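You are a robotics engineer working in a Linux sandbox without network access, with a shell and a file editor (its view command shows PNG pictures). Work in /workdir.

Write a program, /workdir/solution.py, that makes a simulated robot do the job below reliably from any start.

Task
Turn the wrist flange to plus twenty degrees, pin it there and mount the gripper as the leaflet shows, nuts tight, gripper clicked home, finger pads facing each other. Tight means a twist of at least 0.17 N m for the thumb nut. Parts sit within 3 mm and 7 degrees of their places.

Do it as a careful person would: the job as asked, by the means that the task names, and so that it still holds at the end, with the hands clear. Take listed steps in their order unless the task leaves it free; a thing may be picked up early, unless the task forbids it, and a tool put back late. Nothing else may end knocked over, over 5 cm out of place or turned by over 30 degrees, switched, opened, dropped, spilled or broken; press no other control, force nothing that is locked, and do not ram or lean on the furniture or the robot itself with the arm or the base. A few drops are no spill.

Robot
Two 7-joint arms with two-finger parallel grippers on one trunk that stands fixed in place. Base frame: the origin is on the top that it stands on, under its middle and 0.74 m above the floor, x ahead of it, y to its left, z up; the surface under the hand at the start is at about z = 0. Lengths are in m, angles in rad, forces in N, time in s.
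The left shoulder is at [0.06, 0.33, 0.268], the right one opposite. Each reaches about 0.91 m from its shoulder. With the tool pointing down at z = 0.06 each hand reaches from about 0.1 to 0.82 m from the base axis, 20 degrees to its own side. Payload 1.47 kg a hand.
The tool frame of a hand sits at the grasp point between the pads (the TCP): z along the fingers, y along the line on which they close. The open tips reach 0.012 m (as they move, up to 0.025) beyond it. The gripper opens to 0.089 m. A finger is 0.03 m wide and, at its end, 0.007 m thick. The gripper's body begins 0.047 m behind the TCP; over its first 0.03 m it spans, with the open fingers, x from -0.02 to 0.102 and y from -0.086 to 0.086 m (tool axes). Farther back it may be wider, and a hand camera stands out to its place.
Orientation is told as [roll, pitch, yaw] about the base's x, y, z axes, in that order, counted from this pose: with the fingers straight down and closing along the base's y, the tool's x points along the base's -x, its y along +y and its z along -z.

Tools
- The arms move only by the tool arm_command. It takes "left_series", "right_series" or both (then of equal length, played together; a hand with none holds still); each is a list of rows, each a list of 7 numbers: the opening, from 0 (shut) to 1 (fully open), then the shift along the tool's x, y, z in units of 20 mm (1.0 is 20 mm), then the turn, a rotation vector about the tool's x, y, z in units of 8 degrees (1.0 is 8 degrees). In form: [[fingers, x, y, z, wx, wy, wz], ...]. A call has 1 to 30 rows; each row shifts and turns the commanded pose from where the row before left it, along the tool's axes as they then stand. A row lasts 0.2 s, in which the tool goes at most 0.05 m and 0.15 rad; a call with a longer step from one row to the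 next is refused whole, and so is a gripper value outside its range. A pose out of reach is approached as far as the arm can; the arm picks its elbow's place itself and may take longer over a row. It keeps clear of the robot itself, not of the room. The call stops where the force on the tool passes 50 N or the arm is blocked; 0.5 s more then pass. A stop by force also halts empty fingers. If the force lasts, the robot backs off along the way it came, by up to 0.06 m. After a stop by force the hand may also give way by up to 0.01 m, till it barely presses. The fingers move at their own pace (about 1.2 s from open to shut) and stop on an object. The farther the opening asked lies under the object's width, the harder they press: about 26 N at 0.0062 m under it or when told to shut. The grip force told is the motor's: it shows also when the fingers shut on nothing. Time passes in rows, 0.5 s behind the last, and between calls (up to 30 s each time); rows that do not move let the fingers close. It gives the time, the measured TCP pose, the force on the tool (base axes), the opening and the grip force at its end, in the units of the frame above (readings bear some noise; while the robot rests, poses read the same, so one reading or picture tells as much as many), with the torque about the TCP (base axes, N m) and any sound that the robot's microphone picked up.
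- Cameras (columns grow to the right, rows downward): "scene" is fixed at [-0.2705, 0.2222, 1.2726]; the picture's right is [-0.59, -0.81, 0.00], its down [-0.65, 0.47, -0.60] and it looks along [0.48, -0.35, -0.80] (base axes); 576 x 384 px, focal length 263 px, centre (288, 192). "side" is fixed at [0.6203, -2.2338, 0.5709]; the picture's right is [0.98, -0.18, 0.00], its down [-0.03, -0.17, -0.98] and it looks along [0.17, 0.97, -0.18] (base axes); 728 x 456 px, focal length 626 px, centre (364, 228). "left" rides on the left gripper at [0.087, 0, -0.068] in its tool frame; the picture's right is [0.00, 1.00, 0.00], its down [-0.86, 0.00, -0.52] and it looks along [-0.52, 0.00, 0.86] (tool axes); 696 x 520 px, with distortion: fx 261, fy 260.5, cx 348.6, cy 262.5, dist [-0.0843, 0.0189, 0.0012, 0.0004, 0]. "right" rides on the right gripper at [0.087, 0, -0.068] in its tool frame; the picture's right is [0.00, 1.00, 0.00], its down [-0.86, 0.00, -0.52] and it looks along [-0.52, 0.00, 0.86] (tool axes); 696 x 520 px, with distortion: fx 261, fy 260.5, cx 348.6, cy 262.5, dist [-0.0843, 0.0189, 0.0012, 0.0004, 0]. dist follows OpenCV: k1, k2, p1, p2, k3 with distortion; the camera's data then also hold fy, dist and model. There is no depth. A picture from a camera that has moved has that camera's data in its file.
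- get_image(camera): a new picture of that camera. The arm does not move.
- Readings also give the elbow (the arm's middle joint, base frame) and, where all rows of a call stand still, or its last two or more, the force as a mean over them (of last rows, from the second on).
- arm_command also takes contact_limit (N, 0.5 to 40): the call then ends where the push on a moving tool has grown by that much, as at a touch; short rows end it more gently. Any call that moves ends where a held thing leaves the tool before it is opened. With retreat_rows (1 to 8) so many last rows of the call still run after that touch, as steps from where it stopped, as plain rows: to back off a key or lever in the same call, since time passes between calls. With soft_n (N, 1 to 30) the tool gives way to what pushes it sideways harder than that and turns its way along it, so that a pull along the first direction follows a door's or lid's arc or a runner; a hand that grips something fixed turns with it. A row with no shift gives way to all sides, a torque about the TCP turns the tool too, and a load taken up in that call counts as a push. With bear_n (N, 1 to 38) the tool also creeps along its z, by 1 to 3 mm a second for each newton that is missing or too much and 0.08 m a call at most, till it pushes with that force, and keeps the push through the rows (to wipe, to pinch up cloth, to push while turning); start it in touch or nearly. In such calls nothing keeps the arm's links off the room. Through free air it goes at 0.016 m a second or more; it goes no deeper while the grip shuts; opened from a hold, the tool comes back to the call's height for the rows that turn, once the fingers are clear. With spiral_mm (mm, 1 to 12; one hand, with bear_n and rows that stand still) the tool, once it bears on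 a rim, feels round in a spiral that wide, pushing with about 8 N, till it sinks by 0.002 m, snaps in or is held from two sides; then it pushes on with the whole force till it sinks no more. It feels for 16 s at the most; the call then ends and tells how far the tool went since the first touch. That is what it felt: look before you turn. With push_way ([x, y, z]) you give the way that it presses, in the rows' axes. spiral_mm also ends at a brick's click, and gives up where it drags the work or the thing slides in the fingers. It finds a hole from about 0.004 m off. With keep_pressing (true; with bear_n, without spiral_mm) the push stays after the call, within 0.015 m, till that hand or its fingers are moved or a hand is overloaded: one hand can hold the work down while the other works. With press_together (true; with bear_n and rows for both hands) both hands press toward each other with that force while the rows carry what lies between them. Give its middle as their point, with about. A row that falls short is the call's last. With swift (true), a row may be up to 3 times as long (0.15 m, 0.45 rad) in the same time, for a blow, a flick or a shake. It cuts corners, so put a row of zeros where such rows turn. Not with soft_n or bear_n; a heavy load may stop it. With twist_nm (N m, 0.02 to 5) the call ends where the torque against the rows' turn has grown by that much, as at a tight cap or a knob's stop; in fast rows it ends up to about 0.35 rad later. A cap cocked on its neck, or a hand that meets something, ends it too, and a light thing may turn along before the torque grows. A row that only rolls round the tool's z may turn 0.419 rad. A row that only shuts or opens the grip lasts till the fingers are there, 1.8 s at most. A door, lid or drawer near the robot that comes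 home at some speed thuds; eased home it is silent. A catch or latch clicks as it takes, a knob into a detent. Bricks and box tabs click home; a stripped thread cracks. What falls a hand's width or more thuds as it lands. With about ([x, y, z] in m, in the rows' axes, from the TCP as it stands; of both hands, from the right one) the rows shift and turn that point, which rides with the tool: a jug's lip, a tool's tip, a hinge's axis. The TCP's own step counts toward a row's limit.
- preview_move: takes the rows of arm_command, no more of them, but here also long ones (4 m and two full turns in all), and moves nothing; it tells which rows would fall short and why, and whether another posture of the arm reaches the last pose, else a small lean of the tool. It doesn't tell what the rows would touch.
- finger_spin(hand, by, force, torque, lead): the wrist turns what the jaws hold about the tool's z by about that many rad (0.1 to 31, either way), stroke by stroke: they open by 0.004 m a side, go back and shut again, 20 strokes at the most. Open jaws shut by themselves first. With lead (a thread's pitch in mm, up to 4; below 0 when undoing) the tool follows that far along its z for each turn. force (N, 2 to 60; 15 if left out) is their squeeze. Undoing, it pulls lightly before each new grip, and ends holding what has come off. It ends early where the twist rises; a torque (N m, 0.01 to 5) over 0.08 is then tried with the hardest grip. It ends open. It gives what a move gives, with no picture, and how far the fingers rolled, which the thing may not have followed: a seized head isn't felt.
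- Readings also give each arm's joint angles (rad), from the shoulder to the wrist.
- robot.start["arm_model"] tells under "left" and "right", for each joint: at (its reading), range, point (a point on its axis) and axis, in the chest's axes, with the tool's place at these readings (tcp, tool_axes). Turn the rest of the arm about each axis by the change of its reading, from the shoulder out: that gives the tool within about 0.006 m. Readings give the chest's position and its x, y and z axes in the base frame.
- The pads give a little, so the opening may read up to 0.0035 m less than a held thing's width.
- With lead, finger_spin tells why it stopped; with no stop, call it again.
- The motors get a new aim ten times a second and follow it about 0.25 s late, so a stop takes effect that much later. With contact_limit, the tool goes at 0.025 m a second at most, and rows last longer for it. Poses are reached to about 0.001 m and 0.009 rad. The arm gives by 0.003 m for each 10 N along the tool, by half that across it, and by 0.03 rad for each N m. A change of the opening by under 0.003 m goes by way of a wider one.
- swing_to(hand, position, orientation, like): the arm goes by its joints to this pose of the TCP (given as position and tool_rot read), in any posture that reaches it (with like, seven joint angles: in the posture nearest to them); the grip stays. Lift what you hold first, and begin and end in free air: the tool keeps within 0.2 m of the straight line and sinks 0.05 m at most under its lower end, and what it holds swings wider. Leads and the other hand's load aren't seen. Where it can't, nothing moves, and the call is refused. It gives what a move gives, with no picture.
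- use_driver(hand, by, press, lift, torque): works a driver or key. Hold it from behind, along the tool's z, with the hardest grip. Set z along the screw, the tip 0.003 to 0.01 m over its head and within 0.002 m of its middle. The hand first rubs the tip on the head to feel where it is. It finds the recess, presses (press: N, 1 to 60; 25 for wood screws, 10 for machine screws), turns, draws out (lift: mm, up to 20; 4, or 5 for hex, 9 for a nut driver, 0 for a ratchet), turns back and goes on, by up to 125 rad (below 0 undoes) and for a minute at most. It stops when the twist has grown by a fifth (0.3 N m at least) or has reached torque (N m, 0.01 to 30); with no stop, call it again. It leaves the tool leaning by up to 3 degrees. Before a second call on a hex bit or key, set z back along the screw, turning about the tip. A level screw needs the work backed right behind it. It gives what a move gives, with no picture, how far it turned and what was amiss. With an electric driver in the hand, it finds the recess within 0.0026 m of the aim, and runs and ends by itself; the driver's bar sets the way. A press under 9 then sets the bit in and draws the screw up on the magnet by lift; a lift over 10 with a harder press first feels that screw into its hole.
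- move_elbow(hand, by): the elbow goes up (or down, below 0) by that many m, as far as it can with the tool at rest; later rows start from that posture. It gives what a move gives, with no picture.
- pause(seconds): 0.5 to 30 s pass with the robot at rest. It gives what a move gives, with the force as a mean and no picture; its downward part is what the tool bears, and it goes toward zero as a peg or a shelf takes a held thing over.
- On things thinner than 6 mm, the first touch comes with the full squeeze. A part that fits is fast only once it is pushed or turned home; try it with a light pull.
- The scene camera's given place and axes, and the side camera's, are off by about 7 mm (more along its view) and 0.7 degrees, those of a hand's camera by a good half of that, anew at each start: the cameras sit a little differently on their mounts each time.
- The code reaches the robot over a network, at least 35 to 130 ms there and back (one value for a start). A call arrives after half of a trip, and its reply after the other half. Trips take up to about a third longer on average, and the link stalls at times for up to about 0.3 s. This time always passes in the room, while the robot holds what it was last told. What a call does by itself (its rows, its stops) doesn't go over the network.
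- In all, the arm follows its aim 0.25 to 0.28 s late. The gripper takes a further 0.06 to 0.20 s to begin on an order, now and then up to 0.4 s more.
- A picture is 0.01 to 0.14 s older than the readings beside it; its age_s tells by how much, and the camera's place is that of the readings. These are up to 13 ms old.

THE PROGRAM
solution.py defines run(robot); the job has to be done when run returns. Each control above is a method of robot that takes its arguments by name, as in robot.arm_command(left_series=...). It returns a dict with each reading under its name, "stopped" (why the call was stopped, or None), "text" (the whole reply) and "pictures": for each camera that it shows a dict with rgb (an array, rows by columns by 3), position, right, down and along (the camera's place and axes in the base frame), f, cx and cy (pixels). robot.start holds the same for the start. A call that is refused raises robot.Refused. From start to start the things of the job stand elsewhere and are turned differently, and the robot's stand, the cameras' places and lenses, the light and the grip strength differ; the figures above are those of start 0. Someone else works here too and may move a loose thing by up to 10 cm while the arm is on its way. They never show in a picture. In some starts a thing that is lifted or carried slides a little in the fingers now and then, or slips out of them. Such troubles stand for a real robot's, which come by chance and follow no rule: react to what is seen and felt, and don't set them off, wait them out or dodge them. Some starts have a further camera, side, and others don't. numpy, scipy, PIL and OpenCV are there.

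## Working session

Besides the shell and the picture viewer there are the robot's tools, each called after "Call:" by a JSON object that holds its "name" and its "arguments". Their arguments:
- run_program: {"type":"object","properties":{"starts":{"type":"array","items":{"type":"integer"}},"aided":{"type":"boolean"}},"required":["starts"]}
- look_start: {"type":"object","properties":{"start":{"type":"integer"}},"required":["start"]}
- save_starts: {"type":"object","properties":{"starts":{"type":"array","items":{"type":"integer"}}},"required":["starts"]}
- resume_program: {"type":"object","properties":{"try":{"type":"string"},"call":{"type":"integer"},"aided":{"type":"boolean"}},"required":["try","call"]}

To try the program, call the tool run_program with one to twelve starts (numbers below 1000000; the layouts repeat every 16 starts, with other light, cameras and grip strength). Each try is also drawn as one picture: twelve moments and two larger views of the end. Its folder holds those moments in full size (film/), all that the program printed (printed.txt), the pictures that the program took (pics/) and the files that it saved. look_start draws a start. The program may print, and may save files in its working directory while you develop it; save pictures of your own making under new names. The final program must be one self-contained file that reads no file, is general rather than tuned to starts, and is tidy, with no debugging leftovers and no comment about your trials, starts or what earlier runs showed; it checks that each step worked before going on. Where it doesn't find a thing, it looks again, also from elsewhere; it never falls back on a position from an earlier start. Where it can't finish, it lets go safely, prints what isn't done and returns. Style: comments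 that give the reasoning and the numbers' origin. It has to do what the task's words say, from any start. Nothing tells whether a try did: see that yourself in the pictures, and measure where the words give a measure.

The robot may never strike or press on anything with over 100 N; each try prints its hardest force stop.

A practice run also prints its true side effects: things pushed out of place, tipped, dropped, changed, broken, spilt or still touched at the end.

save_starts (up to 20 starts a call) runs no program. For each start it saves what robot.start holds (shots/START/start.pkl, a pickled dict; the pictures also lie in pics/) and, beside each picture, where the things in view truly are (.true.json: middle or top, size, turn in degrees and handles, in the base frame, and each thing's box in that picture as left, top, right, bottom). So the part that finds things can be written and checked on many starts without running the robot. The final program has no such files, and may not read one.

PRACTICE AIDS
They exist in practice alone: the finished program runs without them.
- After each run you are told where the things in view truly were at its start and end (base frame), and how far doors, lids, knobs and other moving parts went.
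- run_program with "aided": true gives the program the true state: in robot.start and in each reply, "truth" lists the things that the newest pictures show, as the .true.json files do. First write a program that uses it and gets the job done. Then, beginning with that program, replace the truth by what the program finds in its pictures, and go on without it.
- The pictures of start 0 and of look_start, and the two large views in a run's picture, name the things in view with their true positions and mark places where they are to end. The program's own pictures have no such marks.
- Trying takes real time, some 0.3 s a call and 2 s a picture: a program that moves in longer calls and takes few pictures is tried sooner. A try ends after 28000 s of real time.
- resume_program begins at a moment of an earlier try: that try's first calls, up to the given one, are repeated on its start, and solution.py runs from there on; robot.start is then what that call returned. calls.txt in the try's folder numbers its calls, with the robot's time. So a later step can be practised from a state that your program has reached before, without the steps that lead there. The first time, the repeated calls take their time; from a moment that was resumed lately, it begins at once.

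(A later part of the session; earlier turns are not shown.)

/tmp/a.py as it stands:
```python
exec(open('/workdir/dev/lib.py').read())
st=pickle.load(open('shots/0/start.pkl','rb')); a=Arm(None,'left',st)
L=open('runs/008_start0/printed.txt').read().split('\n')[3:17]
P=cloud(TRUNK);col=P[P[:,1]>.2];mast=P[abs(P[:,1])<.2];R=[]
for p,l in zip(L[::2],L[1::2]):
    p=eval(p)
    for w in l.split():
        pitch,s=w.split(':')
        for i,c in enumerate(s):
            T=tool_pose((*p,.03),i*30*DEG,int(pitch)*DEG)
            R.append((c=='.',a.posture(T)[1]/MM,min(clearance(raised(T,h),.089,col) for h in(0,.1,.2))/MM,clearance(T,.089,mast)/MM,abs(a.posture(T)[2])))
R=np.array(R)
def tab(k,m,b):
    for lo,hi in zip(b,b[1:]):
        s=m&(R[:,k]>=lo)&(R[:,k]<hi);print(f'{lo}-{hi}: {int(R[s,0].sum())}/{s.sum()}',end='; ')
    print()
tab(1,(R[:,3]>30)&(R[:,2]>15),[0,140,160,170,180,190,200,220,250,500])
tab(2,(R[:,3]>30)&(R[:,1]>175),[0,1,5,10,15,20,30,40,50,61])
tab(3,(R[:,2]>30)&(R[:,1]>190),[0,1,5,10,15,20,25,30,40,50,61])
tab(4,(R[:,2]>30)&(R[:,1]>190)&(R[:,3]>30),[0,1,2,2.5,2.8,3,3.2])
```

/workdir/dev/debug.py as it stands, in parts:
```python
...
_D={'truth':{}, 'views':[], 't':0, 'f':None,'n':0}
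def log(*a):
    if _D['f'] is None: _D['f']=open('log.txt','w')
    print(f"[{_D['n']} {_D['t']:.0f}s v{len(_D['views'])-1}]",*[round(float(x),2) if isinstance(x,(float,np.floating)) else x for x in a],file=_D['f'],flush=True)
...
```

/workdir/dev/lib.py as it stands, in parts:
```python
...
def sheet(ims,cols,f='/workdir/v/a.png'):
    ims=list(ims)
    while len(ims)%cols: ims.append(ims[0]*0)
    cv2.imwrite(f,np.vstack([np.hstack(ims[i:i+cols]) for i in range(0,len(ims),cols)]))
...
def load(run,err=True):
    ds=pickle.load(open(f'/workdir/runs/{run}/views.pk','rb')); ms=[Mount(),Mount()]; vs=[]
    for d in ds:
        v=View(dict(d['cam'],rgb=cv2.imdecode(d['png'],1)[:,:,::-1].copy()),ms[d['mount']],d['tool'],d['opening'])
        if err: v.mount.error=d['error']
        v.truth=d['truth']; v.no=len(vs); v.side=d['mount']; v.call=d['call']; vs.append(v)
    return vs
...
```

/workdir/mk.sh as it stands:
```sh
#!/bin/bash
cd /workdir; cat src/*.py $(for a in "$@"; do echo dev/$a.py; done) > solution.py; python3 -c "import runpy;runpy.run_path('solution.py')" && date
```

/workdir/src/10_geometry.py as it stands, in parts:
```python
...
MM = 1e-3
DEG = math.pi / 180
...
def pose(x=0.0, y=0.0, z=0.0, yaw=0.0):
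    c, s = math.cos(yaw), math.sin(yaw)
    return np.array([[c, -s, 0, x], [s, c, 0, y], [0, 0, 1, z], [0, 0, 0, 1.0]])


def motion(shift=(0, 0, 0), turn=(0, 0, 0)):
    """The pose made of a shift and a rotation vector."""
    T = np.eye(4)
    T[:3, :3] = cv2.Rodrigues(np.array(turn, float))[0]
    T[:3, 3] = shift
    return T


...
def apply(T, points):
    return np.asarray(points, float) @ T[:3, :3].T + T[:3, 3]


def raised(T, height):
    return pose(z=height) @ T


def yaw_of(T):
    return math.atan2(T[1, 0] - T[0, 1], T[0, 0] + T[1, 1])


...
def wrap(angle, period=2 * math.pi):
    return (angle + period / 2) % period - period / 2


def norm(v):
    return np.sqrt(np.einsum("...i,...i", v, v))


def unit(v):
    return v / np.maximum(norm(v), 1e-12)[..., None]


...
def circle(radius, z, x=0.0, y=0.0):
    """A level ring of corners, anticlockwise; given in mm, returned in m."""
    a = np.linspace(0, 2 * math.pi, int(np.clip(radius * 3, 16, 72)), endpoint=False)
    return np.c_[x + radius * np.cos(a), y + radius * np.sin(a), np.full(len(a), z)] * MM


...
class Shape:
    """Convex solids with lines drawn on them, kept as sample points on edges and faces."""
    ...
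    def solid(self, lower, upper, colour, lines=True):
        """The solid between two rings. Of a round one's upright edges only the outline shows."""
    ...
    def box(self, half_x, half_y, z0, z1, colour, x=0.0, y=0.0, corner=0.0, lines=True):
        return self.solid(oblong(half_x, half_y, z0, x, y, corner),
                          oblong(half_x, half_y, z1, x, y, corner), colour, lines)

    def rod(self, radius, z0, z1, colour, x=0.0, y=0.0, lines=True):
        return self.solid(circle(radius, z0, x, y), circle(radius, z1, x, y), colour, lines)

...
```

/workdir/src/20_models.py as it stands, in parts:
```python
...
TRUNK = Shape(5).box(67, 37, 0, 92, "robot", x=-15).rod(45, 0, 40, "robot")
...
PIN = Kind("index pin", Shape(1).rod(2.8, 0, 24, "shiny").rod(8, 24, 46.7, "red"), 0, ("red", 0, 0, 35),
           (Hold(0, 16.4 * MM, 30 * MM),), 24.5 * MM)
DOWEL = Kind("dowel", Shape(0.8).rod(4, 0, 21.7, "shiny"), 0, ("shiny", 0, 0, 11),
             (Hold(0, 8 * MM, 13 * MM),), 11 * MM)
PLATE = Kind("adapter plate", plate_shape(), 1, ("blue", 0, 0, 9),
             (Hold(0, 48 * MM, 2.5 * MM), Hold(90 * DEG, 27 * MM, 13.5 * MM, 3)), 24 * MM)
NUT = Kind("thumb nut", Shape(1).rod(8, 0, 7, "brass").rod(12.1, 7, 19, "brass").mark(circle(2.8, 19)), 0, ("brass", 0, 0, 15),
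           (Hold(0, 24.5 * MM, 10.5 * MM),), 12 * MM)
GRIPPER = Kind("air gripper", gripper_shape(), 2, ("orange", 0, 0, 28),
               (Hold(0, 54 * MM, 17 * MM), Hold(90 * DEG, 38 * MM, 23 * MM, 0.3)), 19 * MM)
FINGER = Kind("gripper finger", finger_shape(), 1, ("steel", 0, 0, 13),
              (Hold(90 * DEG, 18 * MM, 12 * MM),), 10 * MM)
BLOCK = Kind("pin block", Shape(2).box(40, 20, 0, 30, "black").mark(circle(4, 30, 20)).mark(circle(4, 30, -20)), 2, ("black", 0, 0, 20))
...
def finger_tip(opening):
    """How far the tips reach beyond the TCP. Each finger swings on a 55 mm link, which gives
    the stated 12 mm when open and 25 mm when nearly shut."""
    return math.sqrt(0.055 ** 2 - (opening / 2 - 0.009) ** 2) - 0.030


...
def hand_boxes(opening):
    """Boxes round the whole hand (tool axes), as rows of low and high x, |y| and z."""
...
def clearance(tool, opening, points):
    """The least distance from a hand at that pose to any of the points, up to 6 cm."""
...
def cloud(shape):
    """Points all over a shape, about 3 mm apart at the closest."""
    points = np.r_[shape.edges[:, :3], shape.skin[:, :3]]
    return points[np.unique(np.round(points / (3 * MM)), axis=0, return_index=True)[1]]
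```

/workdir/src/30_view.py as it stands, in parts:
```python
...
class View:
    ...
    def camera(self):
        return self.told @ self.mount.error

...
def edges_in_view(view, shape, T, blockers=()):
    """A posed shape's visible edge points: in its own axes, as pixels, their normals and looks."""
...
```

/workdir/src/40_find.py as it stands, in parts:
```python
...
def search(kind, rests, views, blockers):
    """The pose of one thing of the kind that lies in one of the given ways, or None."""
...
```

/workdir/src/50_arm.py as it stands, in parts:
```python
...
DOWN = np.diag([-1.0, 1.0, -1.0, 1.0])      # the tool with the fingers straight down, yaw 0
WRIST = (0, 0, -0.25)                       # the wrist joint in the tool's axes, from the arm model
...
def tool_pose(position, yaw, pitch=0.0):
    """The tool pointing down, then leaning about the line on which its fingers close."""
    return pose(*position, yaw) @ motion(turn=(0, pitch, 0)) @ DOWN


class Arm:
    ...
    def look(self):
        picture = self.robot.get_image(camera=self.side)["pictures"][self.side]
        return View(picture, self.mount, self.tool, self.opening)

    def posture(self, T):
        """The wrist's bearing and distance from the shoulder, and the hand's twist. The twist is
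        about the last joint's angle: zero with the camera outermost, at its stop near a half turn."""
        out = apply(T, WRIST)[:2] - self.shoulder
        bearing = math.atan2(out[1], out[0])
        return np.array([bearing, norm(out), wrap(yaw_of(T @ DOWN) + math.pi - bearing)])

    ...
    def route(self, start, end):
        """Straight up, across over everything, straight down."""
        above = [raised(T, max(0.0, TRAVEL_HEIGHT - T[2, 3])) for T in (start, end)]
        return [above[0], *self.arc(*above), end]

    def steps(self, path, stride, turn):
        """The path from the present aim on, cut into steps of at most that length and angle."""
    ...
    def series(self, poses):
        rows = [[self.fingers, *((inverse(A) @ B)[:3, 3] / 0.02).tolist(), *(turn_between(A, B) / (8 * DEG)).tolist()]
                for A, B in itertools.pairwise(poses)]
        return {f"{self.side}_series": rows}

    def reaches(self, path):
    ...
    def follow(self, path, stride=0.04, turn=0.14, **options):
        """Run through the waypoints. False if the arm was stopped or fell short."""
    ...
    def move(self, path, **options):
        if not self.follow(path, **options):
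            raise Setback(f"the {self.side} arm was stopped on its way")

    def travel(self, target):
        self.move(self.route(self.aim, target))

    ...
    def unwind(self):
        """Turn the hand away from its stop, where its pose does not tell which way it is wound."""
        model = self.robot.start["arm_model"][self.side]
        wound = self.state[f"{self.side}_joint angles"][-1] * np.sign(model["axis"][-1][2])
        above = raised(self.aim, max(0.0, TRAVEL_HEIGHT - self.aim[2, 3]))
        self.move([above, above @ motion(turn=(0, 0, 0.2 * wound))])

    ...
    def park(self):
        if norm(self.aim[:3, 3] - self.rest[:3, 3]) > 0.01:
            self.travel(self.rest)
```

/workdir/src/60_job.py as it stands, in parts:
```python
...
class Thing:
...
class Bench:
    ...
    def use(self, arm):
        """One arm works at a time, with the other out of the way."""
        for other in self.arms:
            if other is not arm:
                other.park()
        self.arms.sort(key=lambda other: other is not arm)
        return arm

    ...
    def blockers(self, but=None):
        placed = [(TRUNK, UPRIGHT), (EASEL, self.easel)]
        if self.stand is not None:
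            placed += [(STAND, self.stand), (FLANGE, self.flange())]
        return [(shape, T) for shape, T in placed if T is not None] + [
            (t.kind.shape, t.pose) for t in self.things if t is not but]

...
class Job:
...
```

```bash
cd /workdir && cat > dev/probe.py <<'E'

def _T(t): return pose(*t['centre'][:2],t['foot_top_z'][0],t['yaw']*DEG)
def _w(s):
    b=s.bench
    for arm in b.arms: arm.unwind()
    for arm in b.arms: arm.park(); log(arm.side,arm.state[arm.side+'_joint angles'],arm.state[arm.side+'_elbow'])
    b.stand=pose(*_D['truth']['wrist flange'][0]['pivot']); b.easel=_T(_D['truth']['leaflet'][0])@pose(y=-.0975,yaw=90*DEG)
    for k in (PIN,DOWEL,PLATE,NUT,GRIPPER,FINGER,BLOCK):
        for t in _D['truth'].get(k.name,[]): b.things.append(Thing(k,_T(t)@pose(y=-.0012*(k is FINGER))))
    out=[]
    for t in b.things:
        p=t.pose[:2,3]
        if t.kind is BLOCK or min(norm(p)-.0,norm(p-(.06,.33))-.03,norm(p-(.06,-.33))-.055)>.125: continue
        pts=np.concatenate([apply(T,cloud(sh)) for sh,T in b.blockers(t)[1:]])
        hold=t.kind.holds[0]
        for arm in b.arms:
            n=0
            for yaw in np.arange(0,360,30 if t.kind is not NUT else 15)*DEG:
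                for lean in np.array([0,15,-15,30,-30,45,-45,60,-60])*DEG:
                    touch = 0.0 if lean == 0 else -math.copysign(8 * MM, lean)
                    G=t.pose@tool_pose((0,0,hold.floor+7*MM*abs(math.sin(lean))),yaw,lean)@motion((-touch,0,-finger_tip(hold.width)))
                    _,dist,tw=arm.posture(G)
                    if abs(tw)>2.9 or not .12<dist<.72 or clearance(G,hold.width+.012,pts)<.0005: continue
                    up=raised(G,.065); back=up@pose(z=-.12)
                    r=s.robot.preview_move(**arm.series(arm.steps(arm.route(arm.aim,back)+[up,G],4,4)))
                    out.append((t.kind.name,t.pose,arm.side,yaw,lean,G,len(arm.route(arm.aim,back))+2,r['text'])); n+=1
            log(t.kind.name,p,arm.side,n,time.time())
    pickle.dump(out,open('probe.pk','wb'))
    if b.stand[0,3]>.25:
        for arm in list(b.arms):
            b.use(arm).fingers=1.
            for x,y,z,lean in((.06,.16,.17,-60),(.13,.12,.2,-45),(.06,.13,.17,45)):
                yaw=math.atan2(arm.sign*y,x)+(math.pi if lean<0 else 0)
                G=tool_pose((x,arm.sign*y,z),yaw,lean*DEG)
                log(arm.side,arm.posture(G),apply(G,WRIST))
                if arm.reaches(arm.route(arm.aim,G)):
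                    arm.follow(arm.route(arm.aim,G)); arm.look(); log(arm.state[arm.side+'_joint angles'])
            arm.park()
            t0=_D['t']; r=s.robot.swing_to(hand=arm.side,position=arm.state[arm.side+'_position'],orientation=arm.state[arm.side+'_tool_rot'],like=[-65*DEG,-.3,0,2.1,0,1.3,0]); log('swing',r['text'])
Job.work=_w
E
./mk.sh debug probe
```

```text
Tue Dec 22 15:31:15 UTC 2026
```

Call:
{"name": "run_program", "arguments": {"starts": [1,8,10,12], "aided": true}}

```text
start 1: the program ran to its end; ended at 34 s after 338 calls; force stops 0; side effects: none; picture: runs/012_start1/film.png
truly, at the start (base frame, m): index pin middle [0.342, -0.041, 0.024], turned -143.0 degrees; dowel middle [0.266, 0.218, 0.033], turned -96.0 degrees; adapter plate middle [0.37, 0.225, 0.011], turned 168.0 degrees; gripper finger middle [0.34, -0.254, 0.024], turned -37.0 degrees; gripper finger middle [0.099, -0.058, 0.024], turned 134.0 degrees; thumb nut middle [0.359, -0.132, 0.01], turned 79.0 degrees; thumb nut middle [0.099, 0.015, 0.01], turned 83.0 degrees; air gripper middle [0.233, -0.079, 0.03], turned -99.0 degrees; leaflet middle [0.546, 0.019, 0.133], turned -90.0 degrees; pin block middle [0.268, 0.238, 0.015], turned -96.0 degrees; wrist flange middle [0.227, 0.06, 0.102], turned to -0.0 degrees (shut -45.0, open 45.0)
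truly, at the end (base frame, m): index pin middle [0.342, -0.041, 0.024], turned -143.0 degrees; dowel middle [0.266, 0.218, 0.033], turned -96.0 degrees; adapter plate middle [0.37, 0.225, 0.011], turned 168.0 degrees; gripper finger middle [0.34, -0.254, 0.024], turned -37.0 degrees; gripper finger middle [0.099, -0.058, 0.024], turned 134.0 degrees; thumb nut middle [0.359, -0.132, 0.01], turned 79.0 degrees; thumb nut middle [0.099, 0.015, 0.01], turned 83.0 degrees; air gripper middle [0.233, -0.079, 0.03], turned -99.0 degrees
truly, parts that move: wrist flange turns from -45 (shut) to 45 (open) degrees: -0 at the start, -0 to -0 on the way, -0 at the end

start 8: the program ran to its end; ended at 46 s after 453 calls; force stops 0; side effects: none; picture: runs/012_start8/film.png
truly, at the start (base frame, m): index pin middle [0.326, -0.014, 0.024], turned -152.0 degrees; dowel middle [0.151, 0.167, 0.033], turned -70.0 degrees; adapter plate middle [0.296, 0.238, 0.011], turned -8.0 degrees; gripper finger middle [0.206, -0.293, 0.024], turned 165.0 degrees; gripper finger middle [0.258, -0.205, 0.024], turned 59.0 degrees; thumb nut middle [0.348, -0.064, 0.01], turned -92.0 degrees; thumb nut middle [0.12, 0.017, 0.01], turned -120.0 degrees; air gripper middle [0.018, -0.16, 0.03], turned 55.0 degrees; leaflet middle [0.543, 0.103, 0.133], turned -90.0 degrees; wrist flange middle [0.227, 0.01, 0.102], turned to -0.0 degrees (shut -45.0, open 45.0); pin block middle [0.145, 0.186, 0.015], turned -70.0 degrees
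truly, at the end (base frame, m): index pin middle [0.326, -0.014, 0.024], turned -152.0 degrees; adapter plate middle [0.296, 0.238, 0.011], turned -8.0 degrees; gripper finger middle [0.206, -0.293, 0.024], turned 165.0 degrees; gripper finger middle [0.258, -0.205, 0.024], turned 59.0 degrees; thumb nut middle [0.348, -0.064, 0.01], turned -92.0 degrees; thumb nut middle [0.12, 0.017, 0.01], turned -120.0 degrees; air gripper middle [0.018, -0.16, 0.03], turned 55.0 degrees
truly, parts that move: wrist flange turns from -45 (shut) to 45 (open) degrees: -0 at the start, -0 to -0 on the way, -0 at the end

start 10: the program ran to its end; ended at 63 s after 311 calls; force stops 0; side effects: none; picture: runs/012_start10/film.png
truly, at the start (base frame, m): index pin middle [0.471, 0.174, 0.024], turned -70.0 degrees; adapter plate middle [0.315, 0.173, 0.011], turned 77.0 degrees; gripper finger middle [0.29, -0.406, 0.024], turned -64.0 degrees; gripper finger middle [0.368, -0.122, 0.024], turned 10.0 degrees; thumb nut middle [0.391, 0.075, 0.01], turned -23.0 degrees; thumb nut middle [0.106, 0.006, 0.01], turned 93.0 degrees; air gripper middle [0.446, 0.044, 0.03], turned -174.0 degrees; wrist flange middle [0.277, 0.01, 0.102], turned to -0.0 degrees (shut -45.0, open 45.0); leaflet middle [0.612, 0.125, 0.133], turned -91.0 degrees
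truly, at the end (base frame, m): index pin middle [0.471, 0.174, 0.024], turned -70.0 degrees; dowel middle [0.125, 0.092, 0.033], turned -91.0 degrees; adapter plate middle [0.315, 0.173, 0.011], turned 77.0 degrees; gripper finger middle [0.29, -0.406, 0.024], turned -64.0 degrees; gripper finger middle [0.368, -0.122, 0.024], turned 10.0 degrees; thumb nut middle [0.391, 0.075, 0.01], turned -23.0 degrees; thumb nut middle [0.106, 0.006, 0.01], turned 93.0 degrees; air gripper middle [0.446, 0.044, 0.03], turned -174.0 degrees
truly, parts that move: wrist flange turns from -45 (shut) to 45 (open) degrees: -0 at the start, -0 to -0 on the way, -0 at the end

start 12: the program ran to its end; ended at 83 s after 521 calls; force stops 0; side effects: none; picture: runs/012_start12/film.png
truly, at the start (base frame, m): index pin middle [0.142, 0.04, 0.024], turned 70.0 degrees; dowel middle [0.286, 0.131, 0.033], turned -63.0 degrees; adapter plate middle [0.171, 0.3, 0.011], turned -87.0 degrees; gripper finger middle [0.236, -0.155, 0.024], turned 107.0 degrees; gripper finger middle [0.17, -0.297, 0.024], turned -129.0 degrees; thumb nut middle [0.227, -0.357, 0.01], turned 108.0 degrees; thumb nut middle [0.306, -0.26, 0.01], turned -68.0 degrees; air gripper middle [0.419, -0.133, 0.03], turned 101.0 degrees; wrist flange middle [0.277, 0.01, 0.102], turned to -0.0 degrees (shut -45.0, open 45.0); leaflet middle [0.576, 0.097, 0.133], turned -93.0 degrees; pin block middle [0.277, 0.149, 0.015], turned -63.0 degrees
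truly, at the end (base frame, m): index pin middle [0.142, 0.04, 0.024], turned 70.0 degrees; adapter plate middle [0.171, 0.3, 0.011], turned -87.0 degrees; gripper finger middle [0.236, -0.155, 0.024], turned 107.0 degrees; gripper finger middle [0.17, -0.297, 0.024], turned -129.0 degrees; thumb nut middle [0.227, -0.357, 0.01], turned 108.0 degrees; thumb nut middle [0.306, -0.26, 0.01], turned -68.0 degrees; air gripper middle [0.419, -0.133, 0.03], turned 101.0 degrees
truly, parts that move: wrist flange turns from -45 (shut) to 45 (open) degrees: -0 at the start, -0 to -0 on the way, -0 at the end
```

```bash
cd /workdir; cat runs/012_start12/log.txt | cut -c1-200 | grep -v -E "^(left_f|right_f|chest|left_grip|right_grip)" | head -50; cat > /tmp/p.py <<'E'
exec(open('/workdir/dev/lib.py').read())
from collections import defaultdict
for s in map(int,sys.argv[1:]):
    o=pickle.load(open(f'/workdir/runs/012_start{s}/probe.pk','rb')); g=defaultdict(dict)
    for name,T,side,yaw,lean,G,n,text in o:
        if 'fall short' not in text: c='OK%d'%(clearance(G,.036,cloud(TRUNK))*1e3)
        else:
            m=re.search(r'\(row (\d+): ([^;]*); short by ([\d.]+)',text); w=m[2]
            c=('b' if 'body' in w else 'o' if 'other arm' in w else 'j'+w.split()[1] if 'joint' in w else 'i' if 'itself' in w else 'r')+'%d:%d'%(n-int(m[1]),float(m[3])*1e3)
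        g[name,tuple(np.round(T[:2,3]*1e3)),side][round(yaw/DEG),round(lean/DEG)]=c,wrap(yaw_of(G@DOWN)+math.pi)/DEG
    for k,d in g.items():
        print(s,k[0],[int(x) for x in k[1]],k[2],sum(c[0][0]=='O' for c in d.values()),len(d))
        if s==12 and 'nut' not in k[0] or s==8 and 'nut' in k[0]:
          for y in sorted({a for a,b in d}):
            print('%4d cam%5d'%(y,[c[1] for (a,b),c in d.items() if a==y][0]),*['%-8s'%d.get((y,l),'.')[0] for l in range(-60,61,15)])
E
python3 /tmp/p.py 1 8 10 12
```

```text
[3 10s v-1] left [-0.435, -0.496, -0.567, 2.224, -0.262, 1.351, 0.243] [-0.0404, 0.3136, 0.5471]
[5 17s v-1] right [-0.187, -0.586, -0.738, 2.208, -0.386, 1.405, 0.367] [-0.0736, -0.3392, 0.5318]
[62 17s v-1] adapter plate [0.17 0.3 ] left 57 1797953615.91
[134 17s v-1] adapter plate [0.17 0.3 ] right 72 1797953731.96
[227 17s v-1] thumb nut [ 0.23 -0.36] left 93 1797953836.08
[374 17s v-1] thumb nut [ 0.23 -0.36] right 147 1797953920.59
[449 17s v-1] gripper finger [ 0.17 -0.3 ] left 75 1797954044.19
[507 17s v-1] gripper finger [ 0.17 -0.3 ] right 58 1797954093.54
[507 17s v-1] left [0.41 0.08 0.81] [0.14 0.36 0.3 ]
[508 17s v-1] preview left hand would fall short: row 3, 4 (row 3: the arm would meet the robot's body; short by 0.231 m and 0.506 rad; no clear posture reaches the last pose from here; it does with t
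[508 17s v-1] left [-0.42  0.22  1.17] [0.26 0.24 0.38]
[511 64s v0] [0.094, -0.901, 0.307, 2.902, 0.864, 1.662, 0.806]
[511 64s v0] left [-0.49  0.08 -1.51] [0.13 0.29 0.35]
[512 64s v0] preview left hand would fall short: row 4 (row 4: the arm would meet the robot's body; short by 0.081 m and 0.0 rad; no clear posture reaches the last pose from here; it does with the too
[514 71s v0] swing time: 70.6
left_position: [0.2123, 0.6566, 0.2986]
left_tool_rot: [-0.004, 0.002, -2.01]
left_joint angles: [-1.138, -0.405, 0.003, 2.234, -0.002, 1.309, -0.002]
left_elbow: [0.0319, 0.2672, 0.5597]
right_position: [0.212, -0.6565, 0.2998]
right_tool_rot: [0.0, -0.002, 2.007]
right_joint angles: [-0.187, -0.586, -0.738, 2.21, -0.386, 1.403, 0.367]
right_elbow: [-0.0736, -0.3392, 0.5318]
[514 71s v0] right [-0.41  0.08 -0.81] [ 0.14 -0.36  0.3 ]
[515 71s v0] preview right hand would fall short: row 3, 4 (row 3: the arm would meet the robot's body; short by 0.233 m and 0.524 rad; no clear posture reaches the last pose from here; it does with t
[515 71s v0] right [ 0.42  0.22 -1.17] [ 0.26 -0.24  0.38]
[518 76s v1] [0.281, -0.878, 0.152, 2.918, 0.799, 1.557, 0.89]
[518 76s v1] right [0.49 0.08 1.51] [ 0.13 -0.29  0.35]
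[519 76s v1] preview right hand would fall short: row 4 (row 4: the arm would meet the robot's body; short by 0.081 m and 0.0 rad; no clear posture reaches the last pose from here; it does with the to
[521 83s v1] swing time: 82.6
left_position: [0.2122, 0.6565, 0.299]
left_tool_rot: [0.005, 0.002, -2.009]
left_joint angles: [-1.134, -0.405, -0.003, 2.234, 0.003, 1.311, -0.007]
left_elbow: [0.029, 0.2684, 0.5582]
right_position: [0.2127, -0.6555, 0.2995]
right_tool_rot: [0.0, -0.002, 2.007]
right_joint angles: [-1.138, -0.405, 0.005, 2.231, 0.002, 1.318, 0.002]
right_elbow: [0.0314, -0.2665, 0.5578]
[521 83s v1] real 576.58 cpu 4.23
1 thumb nut [99, 15] left 21 92
1 thumb nut [99, 15] right 21 97
1 gripper finger [100, -57] left 32 74
1 gripper finger [100, -57] right 38 71
8 thumb nut [120, 17] left 19 66
   0 cam   60 .        .        .        .        .        .        .        o3:38    o3:130  
  15 cam   75 .        .        .        .        .        .        .        .        o3:78   
  60 cam  120 j1,2:101 j42:28   b0:7     .        .        .        .        .        .       
  75 cam  135 b0:60    b0:29    OK0      .        .        .        .        .        .       
  90 cam  150 b1:89    b2:87    OK0      OK0      .        .        .        .        .       
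 105 cam  165 b4:33    b3:84    OK0      OK0      OK0      .        .        .        .       
 120 cam -180 b3:120   b3:86    b3:43    b2:32    OK0      .        .        .        .       
 135 cam -165 b3:100   b3:73    b3:11    b2:15    OK0      .        .        .        .       
 150 cam -149 b3:47    b3:30    b0:45    b0:16    .        .        .        .        .       
 165 cam -135 o3:111   .        OK0      .        .        .        .        .        .       
 195 cam -104 o3:57    .        .        .        .        .        .        .        .       
 210 cam  -90 o3:21    .        .        .        .        .        .        .        .       
 225 cam  -75 .        .        .        .        .        .        .        j2,2:88  .       
 240 cam  -60 .        .        .        .        .        .        b0:6     j1,2:23  j1,2:95 
 255 cam  -44 .        .        .        .        .        .        OK0      b0:36    b1:10   
 270 cam  -29 .        .        .        .        .        OK3      OK0      b2:104   b3:38   
 285 cam  -14 .        .        .        .        .        OK0      OK0      b3:41    b4:46   
 300 cam    0 .        .        .        .        .        OK4      b3:16    b3:106   b3:158  
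 315 cam   14 .        .        .        .        .        OK3      b3:23    b3:74    b3:140  
 330 cam   29 .        .        .        .        .        OK0      OK0      b3:42    b3:41   
 345 cam   45 .        .        .        .        .        .        OK0      b1:122   o3:160  
8 thumb nut [120, 17] right 17 70
   0 cam   60 .        .        .        .        .        .        .        j42:9    j1,2:96 
  15 cam   75 .        .        .        .        .        .        .        .        j2,3:22 
  30 cam   90 .        .        .        .        .        .        .        .        b3:60   
  45 cam  104 o3:67    o3:52    .        .        .        .        .        .        .       
  60 cam  120 o3:103   o3:81    o3:35    .        .        .        .        .        .       
  75 cam  135 o3:121   o3:74    OK0      .        .        .        .        .        .       
  90 cam  150 b1:90    b2:89    OK0      OK0      .        .        .        .        .       
 105 cam  165 b3:49    b3:67    b2:46    OK0      OK0      .        .        .        .       
 120 cam -180 b3:136   b3:90    b3:34    b2:31    OK0      .        .        .        .       
 135 cam -165 b4:29    b3:95    b3:42    b2:19    OK0      .        .        .        .       
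 150 cam -149 b3:33    b3:5     b0:38    b0:17    .        .        .        .        .       
 165 cam -135 b1:91    .        OK0      .        .        .        .        .        .       
 195 cam -104 j1,3:35  .        .        .        .        .        .        .        .       
 210 cam  -90 b3:33    .        .        .        .        .        .        .        .       
 225 cam  -75 .        .        .        .        .        .        .        o3:32    o3:68   
 240 cam  -60 .        .        .        .        .        .        o2:8     o3:51    o3:127  
 255 cam  -44 .        .        .        .        .        .        OK0      o3:56    o3:170  
 270 cam  -29 .        .        .        .        .        OK3      OK0      b2:88    o3:155  
 285 cam  -14 .        .        .        .        .        OK0      b2:46    b3:84    b3:104  
 300 cam    0 .        .        .        .        .        OK4      b3:27    b3:89    b3:167  
 315 cam   14 .        .        .        .        .        OK3      b3:5     b3:95    b4:37   
 330 cam   29 .        .        .        .        .        OK0      OK0      b3:4     b3:83   
 345 cam   45 .        .        .        .        .        .        OK0      b2:38    b1:93   
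8 air gripper [18, -160] left 10 94
8 air gripper [18, -160] right 33 78
8 gripper finger [206, -292] left 18 69
8 gripper finger [206, -292] right 33 72
10 thumb nut [106, 6] left 52 146
10 thumb nut [106, 6] right 47 146
12 adapter plate [171, 300] left 9 57
   0 cam   93 b1:94    b1:110   b3:6     .        .        b1:82    b1:38    b1:17    .       
  30 cam  122 b3:22    b3:45    .        .        .        b1:87    b0:67    OK7      .       
  60 cam  153 b3:66    .        .        .        .        .        .        .        .       
  90 cam -176 b4:24    .        .        .        .        .        .        .        .       
 120 cam -147 b3:11    b3:18    .        .        .        b1:29    b1:6     b0:65    b0:59   
 150 cam -117 b1:61    b1:84    b2:100   .        .        b2:22    b1:63    b1:36    b1:25   
 180 cam  -86 .        b1:18    b1:38    b1:82    .        .        b3:6     b1:110   b1:93   
 210 cam  -56 .        .        .        b1:9     .        .        .        b3:41    b3:41   
 240 cam  -27 OK35     OK31     OK27     OK7      .        .        .        .        .       
 270 cam    2 OK33     OK28     OK25     OK6      .        .        .        .        b3:81   
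 300 cam   33 b0:59    b0:66    b1:6     b1:34    .        .        .        b3:42    b3:23   
 330 cam   62 b1:27    b1:37    b1:65    b2:37    .        .        b2:86    b1:84    b1:60   
12 adapter plate [171, 300] right 7 72
   0 cam   93 .        .        .        r4:32    o3:29    o3:30    o3:22    o3:6     .       
  30 cam  122 .        .        .        r3:193   o3:23    o3:4     b0:65    OK7      .       
  60 cam  153 .        r4:85    r3:187   o3:41    o3:7     o2:6     o1:40    OK11     OK35    
  90 cam -176 o3:245   o3:220   o3:175   o3:115   o3:52    r3:10    r3:93    r3:203   .       
 120 cam -147 o3:147   o3:119   o3:108   o3:89    o3:47    r3:128   .        .        .       
 150 cam -117 o3:53    o3:68    o3:69    o3:42    o3:21    r3:249   .        .        .       
 180 cam  -86 .        o3:6     o3:22    o3:30    .        .        .        .        .       
 210 cam  -56 .        .        .        o3:4     o3:20    r3:170   .        .        .       
 240 cam  -27 OK35     OK31     OK27     OK7      o3:7     r3:34    r3:149   r4:38    .       
 270 cam    2 .        r4:13    r3:111   r3:10    o2:19    o3:52    o3:116   o3:168   o3:241  
 300 cam   33 .        .        .        r3:136   o2:19    o3:43    o3:76    o3:110   o3:147  
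 330 cam   62 .        .        .        r3:255   o3:22    o3:44    o3:66    o3:67    o3:56   
12 thumb nut [227, -357] left 28 93
12 thumb nut [227, -357] right 85 147
12 gripper finger [169, -296] left 7 75
   0 cam   50 .        .        OK20     b0:60    o3:10    r3:117   .        .        .       
  30 cam   81 b0:63    b1:4     o2:80    o3:7     o3:19    r4:10    .        .        .       
  60 cam  111 o3:23    o3:34    o3:36    .        .        .        .        .        .       
  90 cam  140 o3:123   o3:92    o3:56    o3:44    o3:4     r3:134   .        .        .       
 120 cam  171 o3:226   o3:200   o3:155   o3:90    o3:26    r3:18    r3:135   r4:12    .       
 150 cam -158 r4:85    r4:13    o3:106   o3:40    o2:36    o1:114   o1:26    OK14     OK39    
 180 cam -129 .        .        .        r3:124   o3:11    o1:89    b0:23    OK7      OK28    
 210 cam  -98 .        .        .        r4:16    o3:19    o3:6     o2:79    b1:5     b0:62   
 240 cam  -68 .        .        .        r4:22    o3:18    o3:27    o3:35    o3:33    o3:23   
 270 cam  -39 .        .        .        r3:136   o2:61    o3:31    o3:55    o3:89    o3:121  
 300 cam   -8 .        r4:46    r3:156   r3:12    o2:6     o3:28    o3:94    o3:141   o3:220  
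 330 cam   20 .        .        OK31     OK9      o2:6     o3:14    r3:72    r3:170   r4:24   
12 gripper finger [169, -296] right 7 58
   0 cam   50 .        .        OK20     b0:58    .        .        .        .        b3:58   
  30 cam   81 b0:60    b0:62    b1:17    b1:55    .        .        b3:15    b2:110   b1:113  
  60 cam  111 b1:37    b1:54    b1:75    b2:79    .        b2:59    b1:75    b1:53    b1:36   
  90 cam  140 b2:123   b3:11    .        .        .        b1:54    b1:15    b0:62    b0:58   
 120 cam  171 b4:16    .        .        .        .        b1:89    .        .        .       
 150 cam -158 b3:62    .        .        .        .        .        .        .        .       
 180 cam -129 b3:31    .        .        .        .        b1:89    b0:20    .        .       
 210 cam  -98 b1:115   b3:7     b3:29    .        .        b1:54    b1:17    b1:4     b0:61   
 240 cam  -68 b1:36    b1:55    b1:76    b2:68    .        b3:8     b1:110   b1:52    b1:36   
 270 cam  -39 b0:58    b1:4     b1:17    b1:55    .        .        .        b3:28    b2:125  
 300 cam   -8 OK31     OK26     OK22     OK4      .        .        .        .        b3:69   
 330 cam   20 .        .        OK31     OK9      .        .        .        .        .       
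```

```bash
cd /workdir && cat > /tmp/m.py <<'E'
exec(open('/workdir/dev/lib.py').read())
M=Shape(3).box(78,27,100,111,"r",x=-5).rod(45,0,12,"r").box(33,33,12,100,"r")
M.solid(circle(16,111,-5),circle(16,600,-100),"r")
ims=[]
for v in load('012_start12'):
    im=((v.raw[:,:,::-1]/255.)**.6*255).astype(np.uint8).copy()
    im=cv2.resize(im,None,fx=1.5,fy=1.5,interpolation=cv2.INTER_CUBIC)
    for p in edges_in_view(v,M,np.eye(4))[1]: cv2.circle(im,tuple((p*1.5).round().astype(int).tolist()),1,(0,255,0),-1)
    cv2.putText(im,f'cam {np.round(v.camera[:3,3]*1e3)}',(5,15),0,.5,(0,255,255),1)
    ims.append(im[::-1,::-1])
sheet(ims,2)
E
python3 /tmp/m.py
cat > /tmp/p2.py <<'E'
exec(open('/workdir/dev/lib.py').read())
COL=Shape(3)
for y in (330,-330): COL.rod(45,0,330,"r",60,y)
M=Shape(3).box(78,27,100,111,"r",x=-5).rod(45,0,12,"r").box(33,33,12,100,"r")
M.solid(circle(16,111,-5),circle(16,600,-100),"r")
rows=[]
for s in (1,8,10,12):
    for name,T,side,yaw,lean,G,n,text in pickle.load(open(f'/workdir/runs/012_start{s}/probe.pk','rb')):
        up=raised(G,.065); back=up@pose(z=-.12); top=raised(back,.3-back[2,3]); P=[G,up,back,top]
        ok='fall short' not in text
        if ok:
            ps=[motion((B-A)[:3,3]*f)@A for A,B in zip(P,P[1:]) for f in (0,.33,.66)]
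            rows.append((1,min(clearance(X,.089,cloud(COL)) for X in ps),min(clearance(X,.089,cloud(M)) for X in ps),s,name,side,-1,0,'',G))
        else:
            m=re.search(r'\(row (\d+): ([^;]*); short by ([\d.]+)',text); k=n-int(m[1]); d=float(m[3])
            if k<3:
                X=motion(unit((P[k+1]-P[k])[:3,3])*d)@P[k]
                rows.append((0,clearance(X,.089,cloud(COL)),clearance(X,.089,cloud(M)),s,name,side,k,d,m[2],X))
pickle.dump(rows,open('/tmp/rows.pk','wb'))
b=np.array([0,.001,.005,.01,.015,.02,.025,.03,.04,.05,.07])
print(b)
print('ok col ',np.histogram([r[1] for r in rows if r[0]],b)[0])
print('ok mast',np.histogram([r[2] for r in rows if r[0]],b)[0])
for w in ('body','other arm'):
  print(w,'stop col',np.histogram([r[1] for r in rows if not r[0] and w in r[8]],b)[0])
  print(w,'stop mast (col>30)',np.histogram([r[2] for r in rows if not r[0] and w in r[8] and r[1]>.03],b)[0])
E
python3 /tmp/p2.py
```

```text
[0.    0.001 0.005 0.01  0.015 0.02  0.025 0.03  0.04  0.05  0.07 ]
ok col  [  2   0   0   3   0   5  13  30  37 394]
ok mast [224   5  11   0   2  12   6   7  11 206]
body stop col [ 17   7  15  16  13  38  31  22   9 197]
body stop mast (col>30) [191   6   2   0   1   2   0   0   4  22]
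other arm stop col [10  8  6  2  3  2  1  5  2 11]
other arm stop mast (col>30) [ 0  0  0  0  0  0  0  0  1 17]
```

View /workdir/v/a.png

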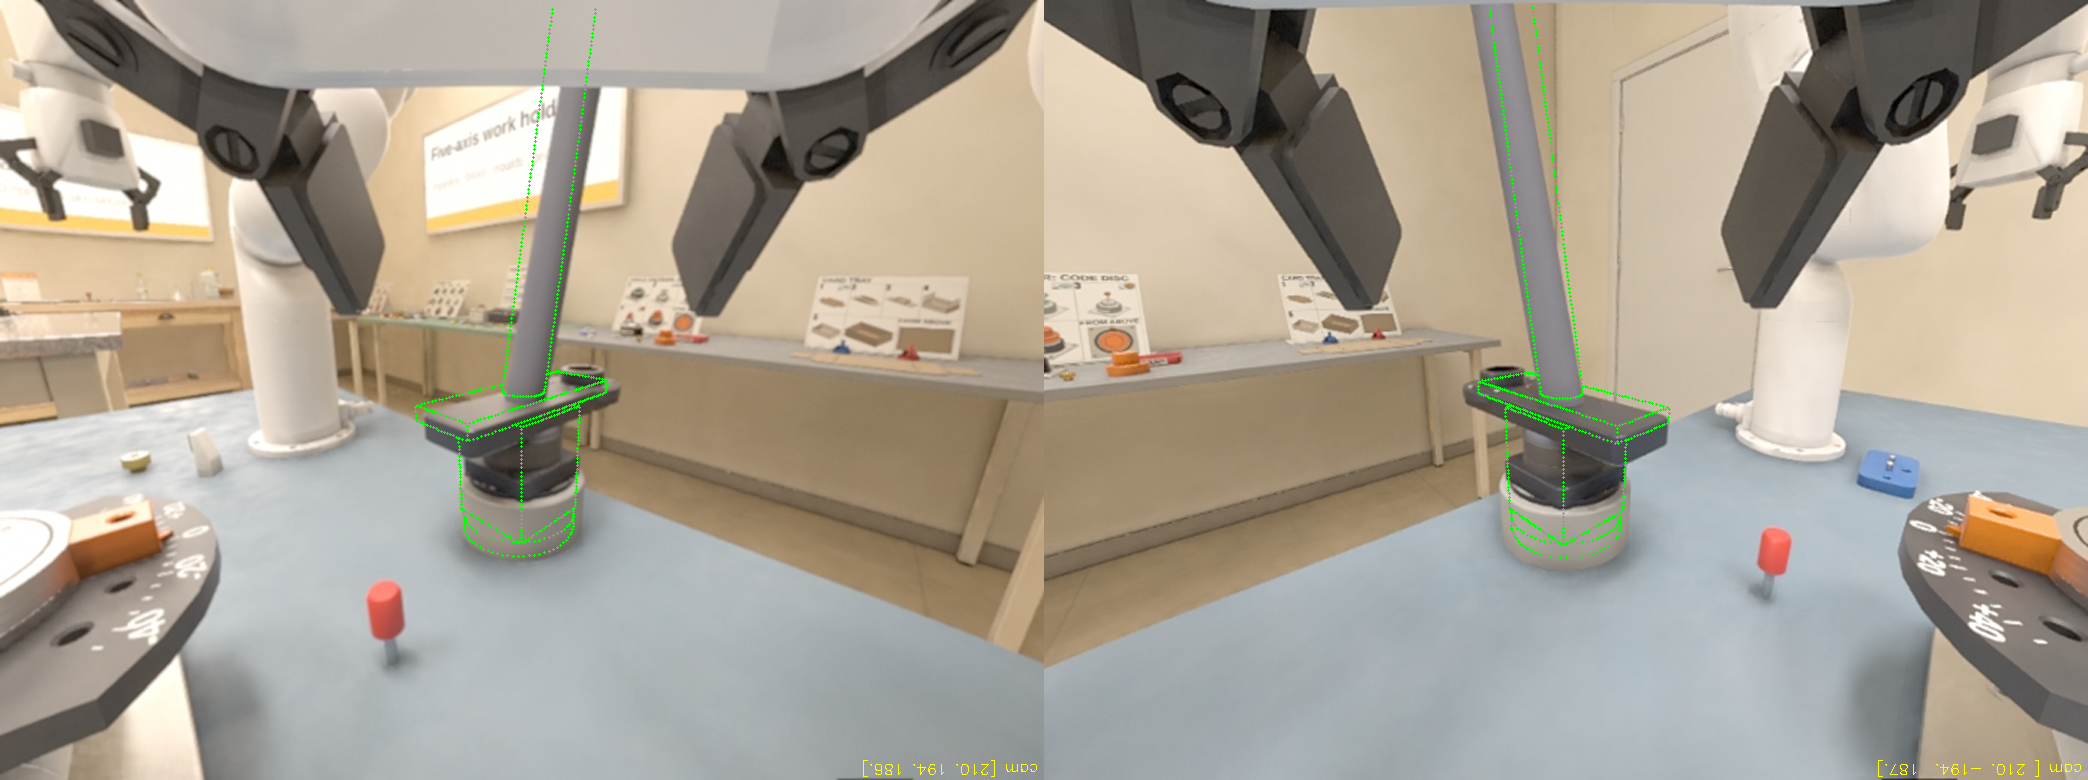

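```bash
cd /workdir && cat > dev/probe2.py <<'E'

def _w(s):
    b=s.bench; L,R=b.arms
    for arm in b.arms: arm.unwind()
    for arm in b.arms: arm.park()
    out=[]
    G=tool_pose((.30,.03,.33),-90*DEG,-65*DEG); L.fingers=1.
    log(L.posture(G),apply(G,WRIST))
    L.travel(G)
    R.fingers=.036/.089
    for yaw in (180,225,270,315,360):
        T=tool_pose((.30,-.11,.27),yaw*DEG)
        if yaw==180: R.travel(T)
        else: R.move([T])
        L.look(); out.append((R.tool,R.opening)); log(R.state['right_joint angles'],R.posture(R.tool))
    log(L.state['left_joint angles'],L.posture(L.tool))
    pickle.dump(out,open('probe.pk','wb'))
Job.work=_w
E
./mk.sh debug probe2
```

```text
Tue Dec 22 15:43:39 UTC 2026
```

Call:
{"name": "run_program", "arguments": {"starts": [9], "aided": true}}

```text
start 9: the program ran to its end; ended at 34 s after 15 calls; force stops 0; side effects: none; picture: runs/013_start9/film.png
truly, at the start (base frame, m): index pin middle [0.378, 0.277, 0.024], turned -42.0 degrees; dowel middle [0.174, 0.188, 0.033], turned -123.0 degrees; adapter plate middle [0.384, 0.15, 0.011], turned 51.0 degrees; gripper finger middle [0.385, -0.135, 0.024], turned 77.0 degrees; gripper finger middle [0.317, -0.139, 0.024], turned 104.0 degrees; thumb nut middle [0.139, 0.118, 0.01], turned -142.0 degrees; thumb nut middle [0.238, -0.095, 0.01], turned 27.0 degrees; air gripper middle [0.162, -0.252, 0.03], turned 86.0 degrees; wrist flange middle [0.277, 0.01, 0.102], turned to -0.0 degrees (shut -45.0, open 45.0); pin block middle [0.185, 0.205, 0.015], turned -123.0 degrees; leaflet middle [0.604, 0.01, 0.133], turned -90.0 degrees
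truly, at the end (base frame, m): index pin middle [0.378, 0.277, 0.024], turned -42.0 degrees; dowel middle [0.174, 0.188, 0.033], turned -123.0 degrees; adapter plate middle [0.384, 0.15, 0.011], turned 51.0 degrees; gripper finger middle [0.385, -0.135, 0.024], turned 77.0 degrees; gripper finger middle [0.317, -0.139, 0.024], turned 104.0 degrees; thumb nut middle [0.139, 0.118, 0.01], turned -142.0 degrees; thumb nut middle [0.238, -0.095, 0.01], turned 27.0 degrees; air gripper middle [0.162, -0.252, 0.03], turned 86.0 degrees; wrist flange middle [0.277, 0.01, 0.102], turned to -0.0 degrees (shut -45.0, open 45.0); leaflet middle [0.604, 0.01, 0.133], turned -90.0 degrees; pin block middle [0.185, 0.205, 0.015], turned -123.0 degrees
truly, parts that move: wrist flange turns from -45 (shut) to 45 (open) degrees: -0 at the start, -0 to -0 on the way, -0 at the end
```

```bash
cd /workdir && cat runs/013_start9/log.txt | cut -c1-200; cat > /tmp/m.py <<'E'
exec(open('/workdir/dev/lib.py').read())
ims=[]
for v,(T,op) in zip(load('013_start9'),pickle.load(open('/workdir/runs/013_start9/probe.pk','rb'))):
    im=((v.raw[:,:,::-1]/255.)**1.0*255).astype(np.uint8).copy()
    k=2;im=cv2.resize(im,None,fx=k,fy=k,interpolation=cv2.INTER_CUBIC)
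    H=Shape(4)
    for b in hand_boxes(op)/MM:
        for s in (1,-1): H.box((b[1]-b[0])/2,(b[3]-b[2])/2,b[4],b[5],'r',(b[1]+b[0])/2,s*(b[3]+b[2])/2)
    for p in edges_in_view(v,H,T)[1]: cv2.circle(im,tuple((p*k).round().astype(int).tolist()),1,(0,200,0),-1)
    ims.append(im[::-1,::-1][0:900,350:1050])
sheet([ims[0],ims[1],ims[4]],3)
E
python3 /tmp/m.py
```

```text
[4 16s v-1] [-0.3   0.25  1.87] [0.3  0.26 0.44]
[7 26s v0] [0.438, -0.534, 0.26, 2.393, 0.134, 1.272, 0.618] [ 0.75  0.33 -0.75]
[9 28s v1] [0.595, -0.527, 0.126, 2.402, 0.063, 1.264, -0.106] [0.75 0.33 0.04]
[11 30s v2] [0.749, -0.527, -0.005, 2.407, -0.003, 1.257, -0.827] [0.74 0.32 0.83]
[13 32s v3] [0.902, -0.525, -0.131, 2.396, -0.068, 1.265, -1.548] [0.74 0.33 1.61]
[15 34s v4] [1.087, -0.546, -0.284, 2.396, -0.15, 1.274, -2.258] [0.74 0.33 2.4 ]
[15 34s v4] [-0.113, -0.81, 0.401, 2.712, 1.48, 1.37, 1.267] [-0.29  0.25  1.86]
[15 34s v4] real 35.04 cpu 0.33
```

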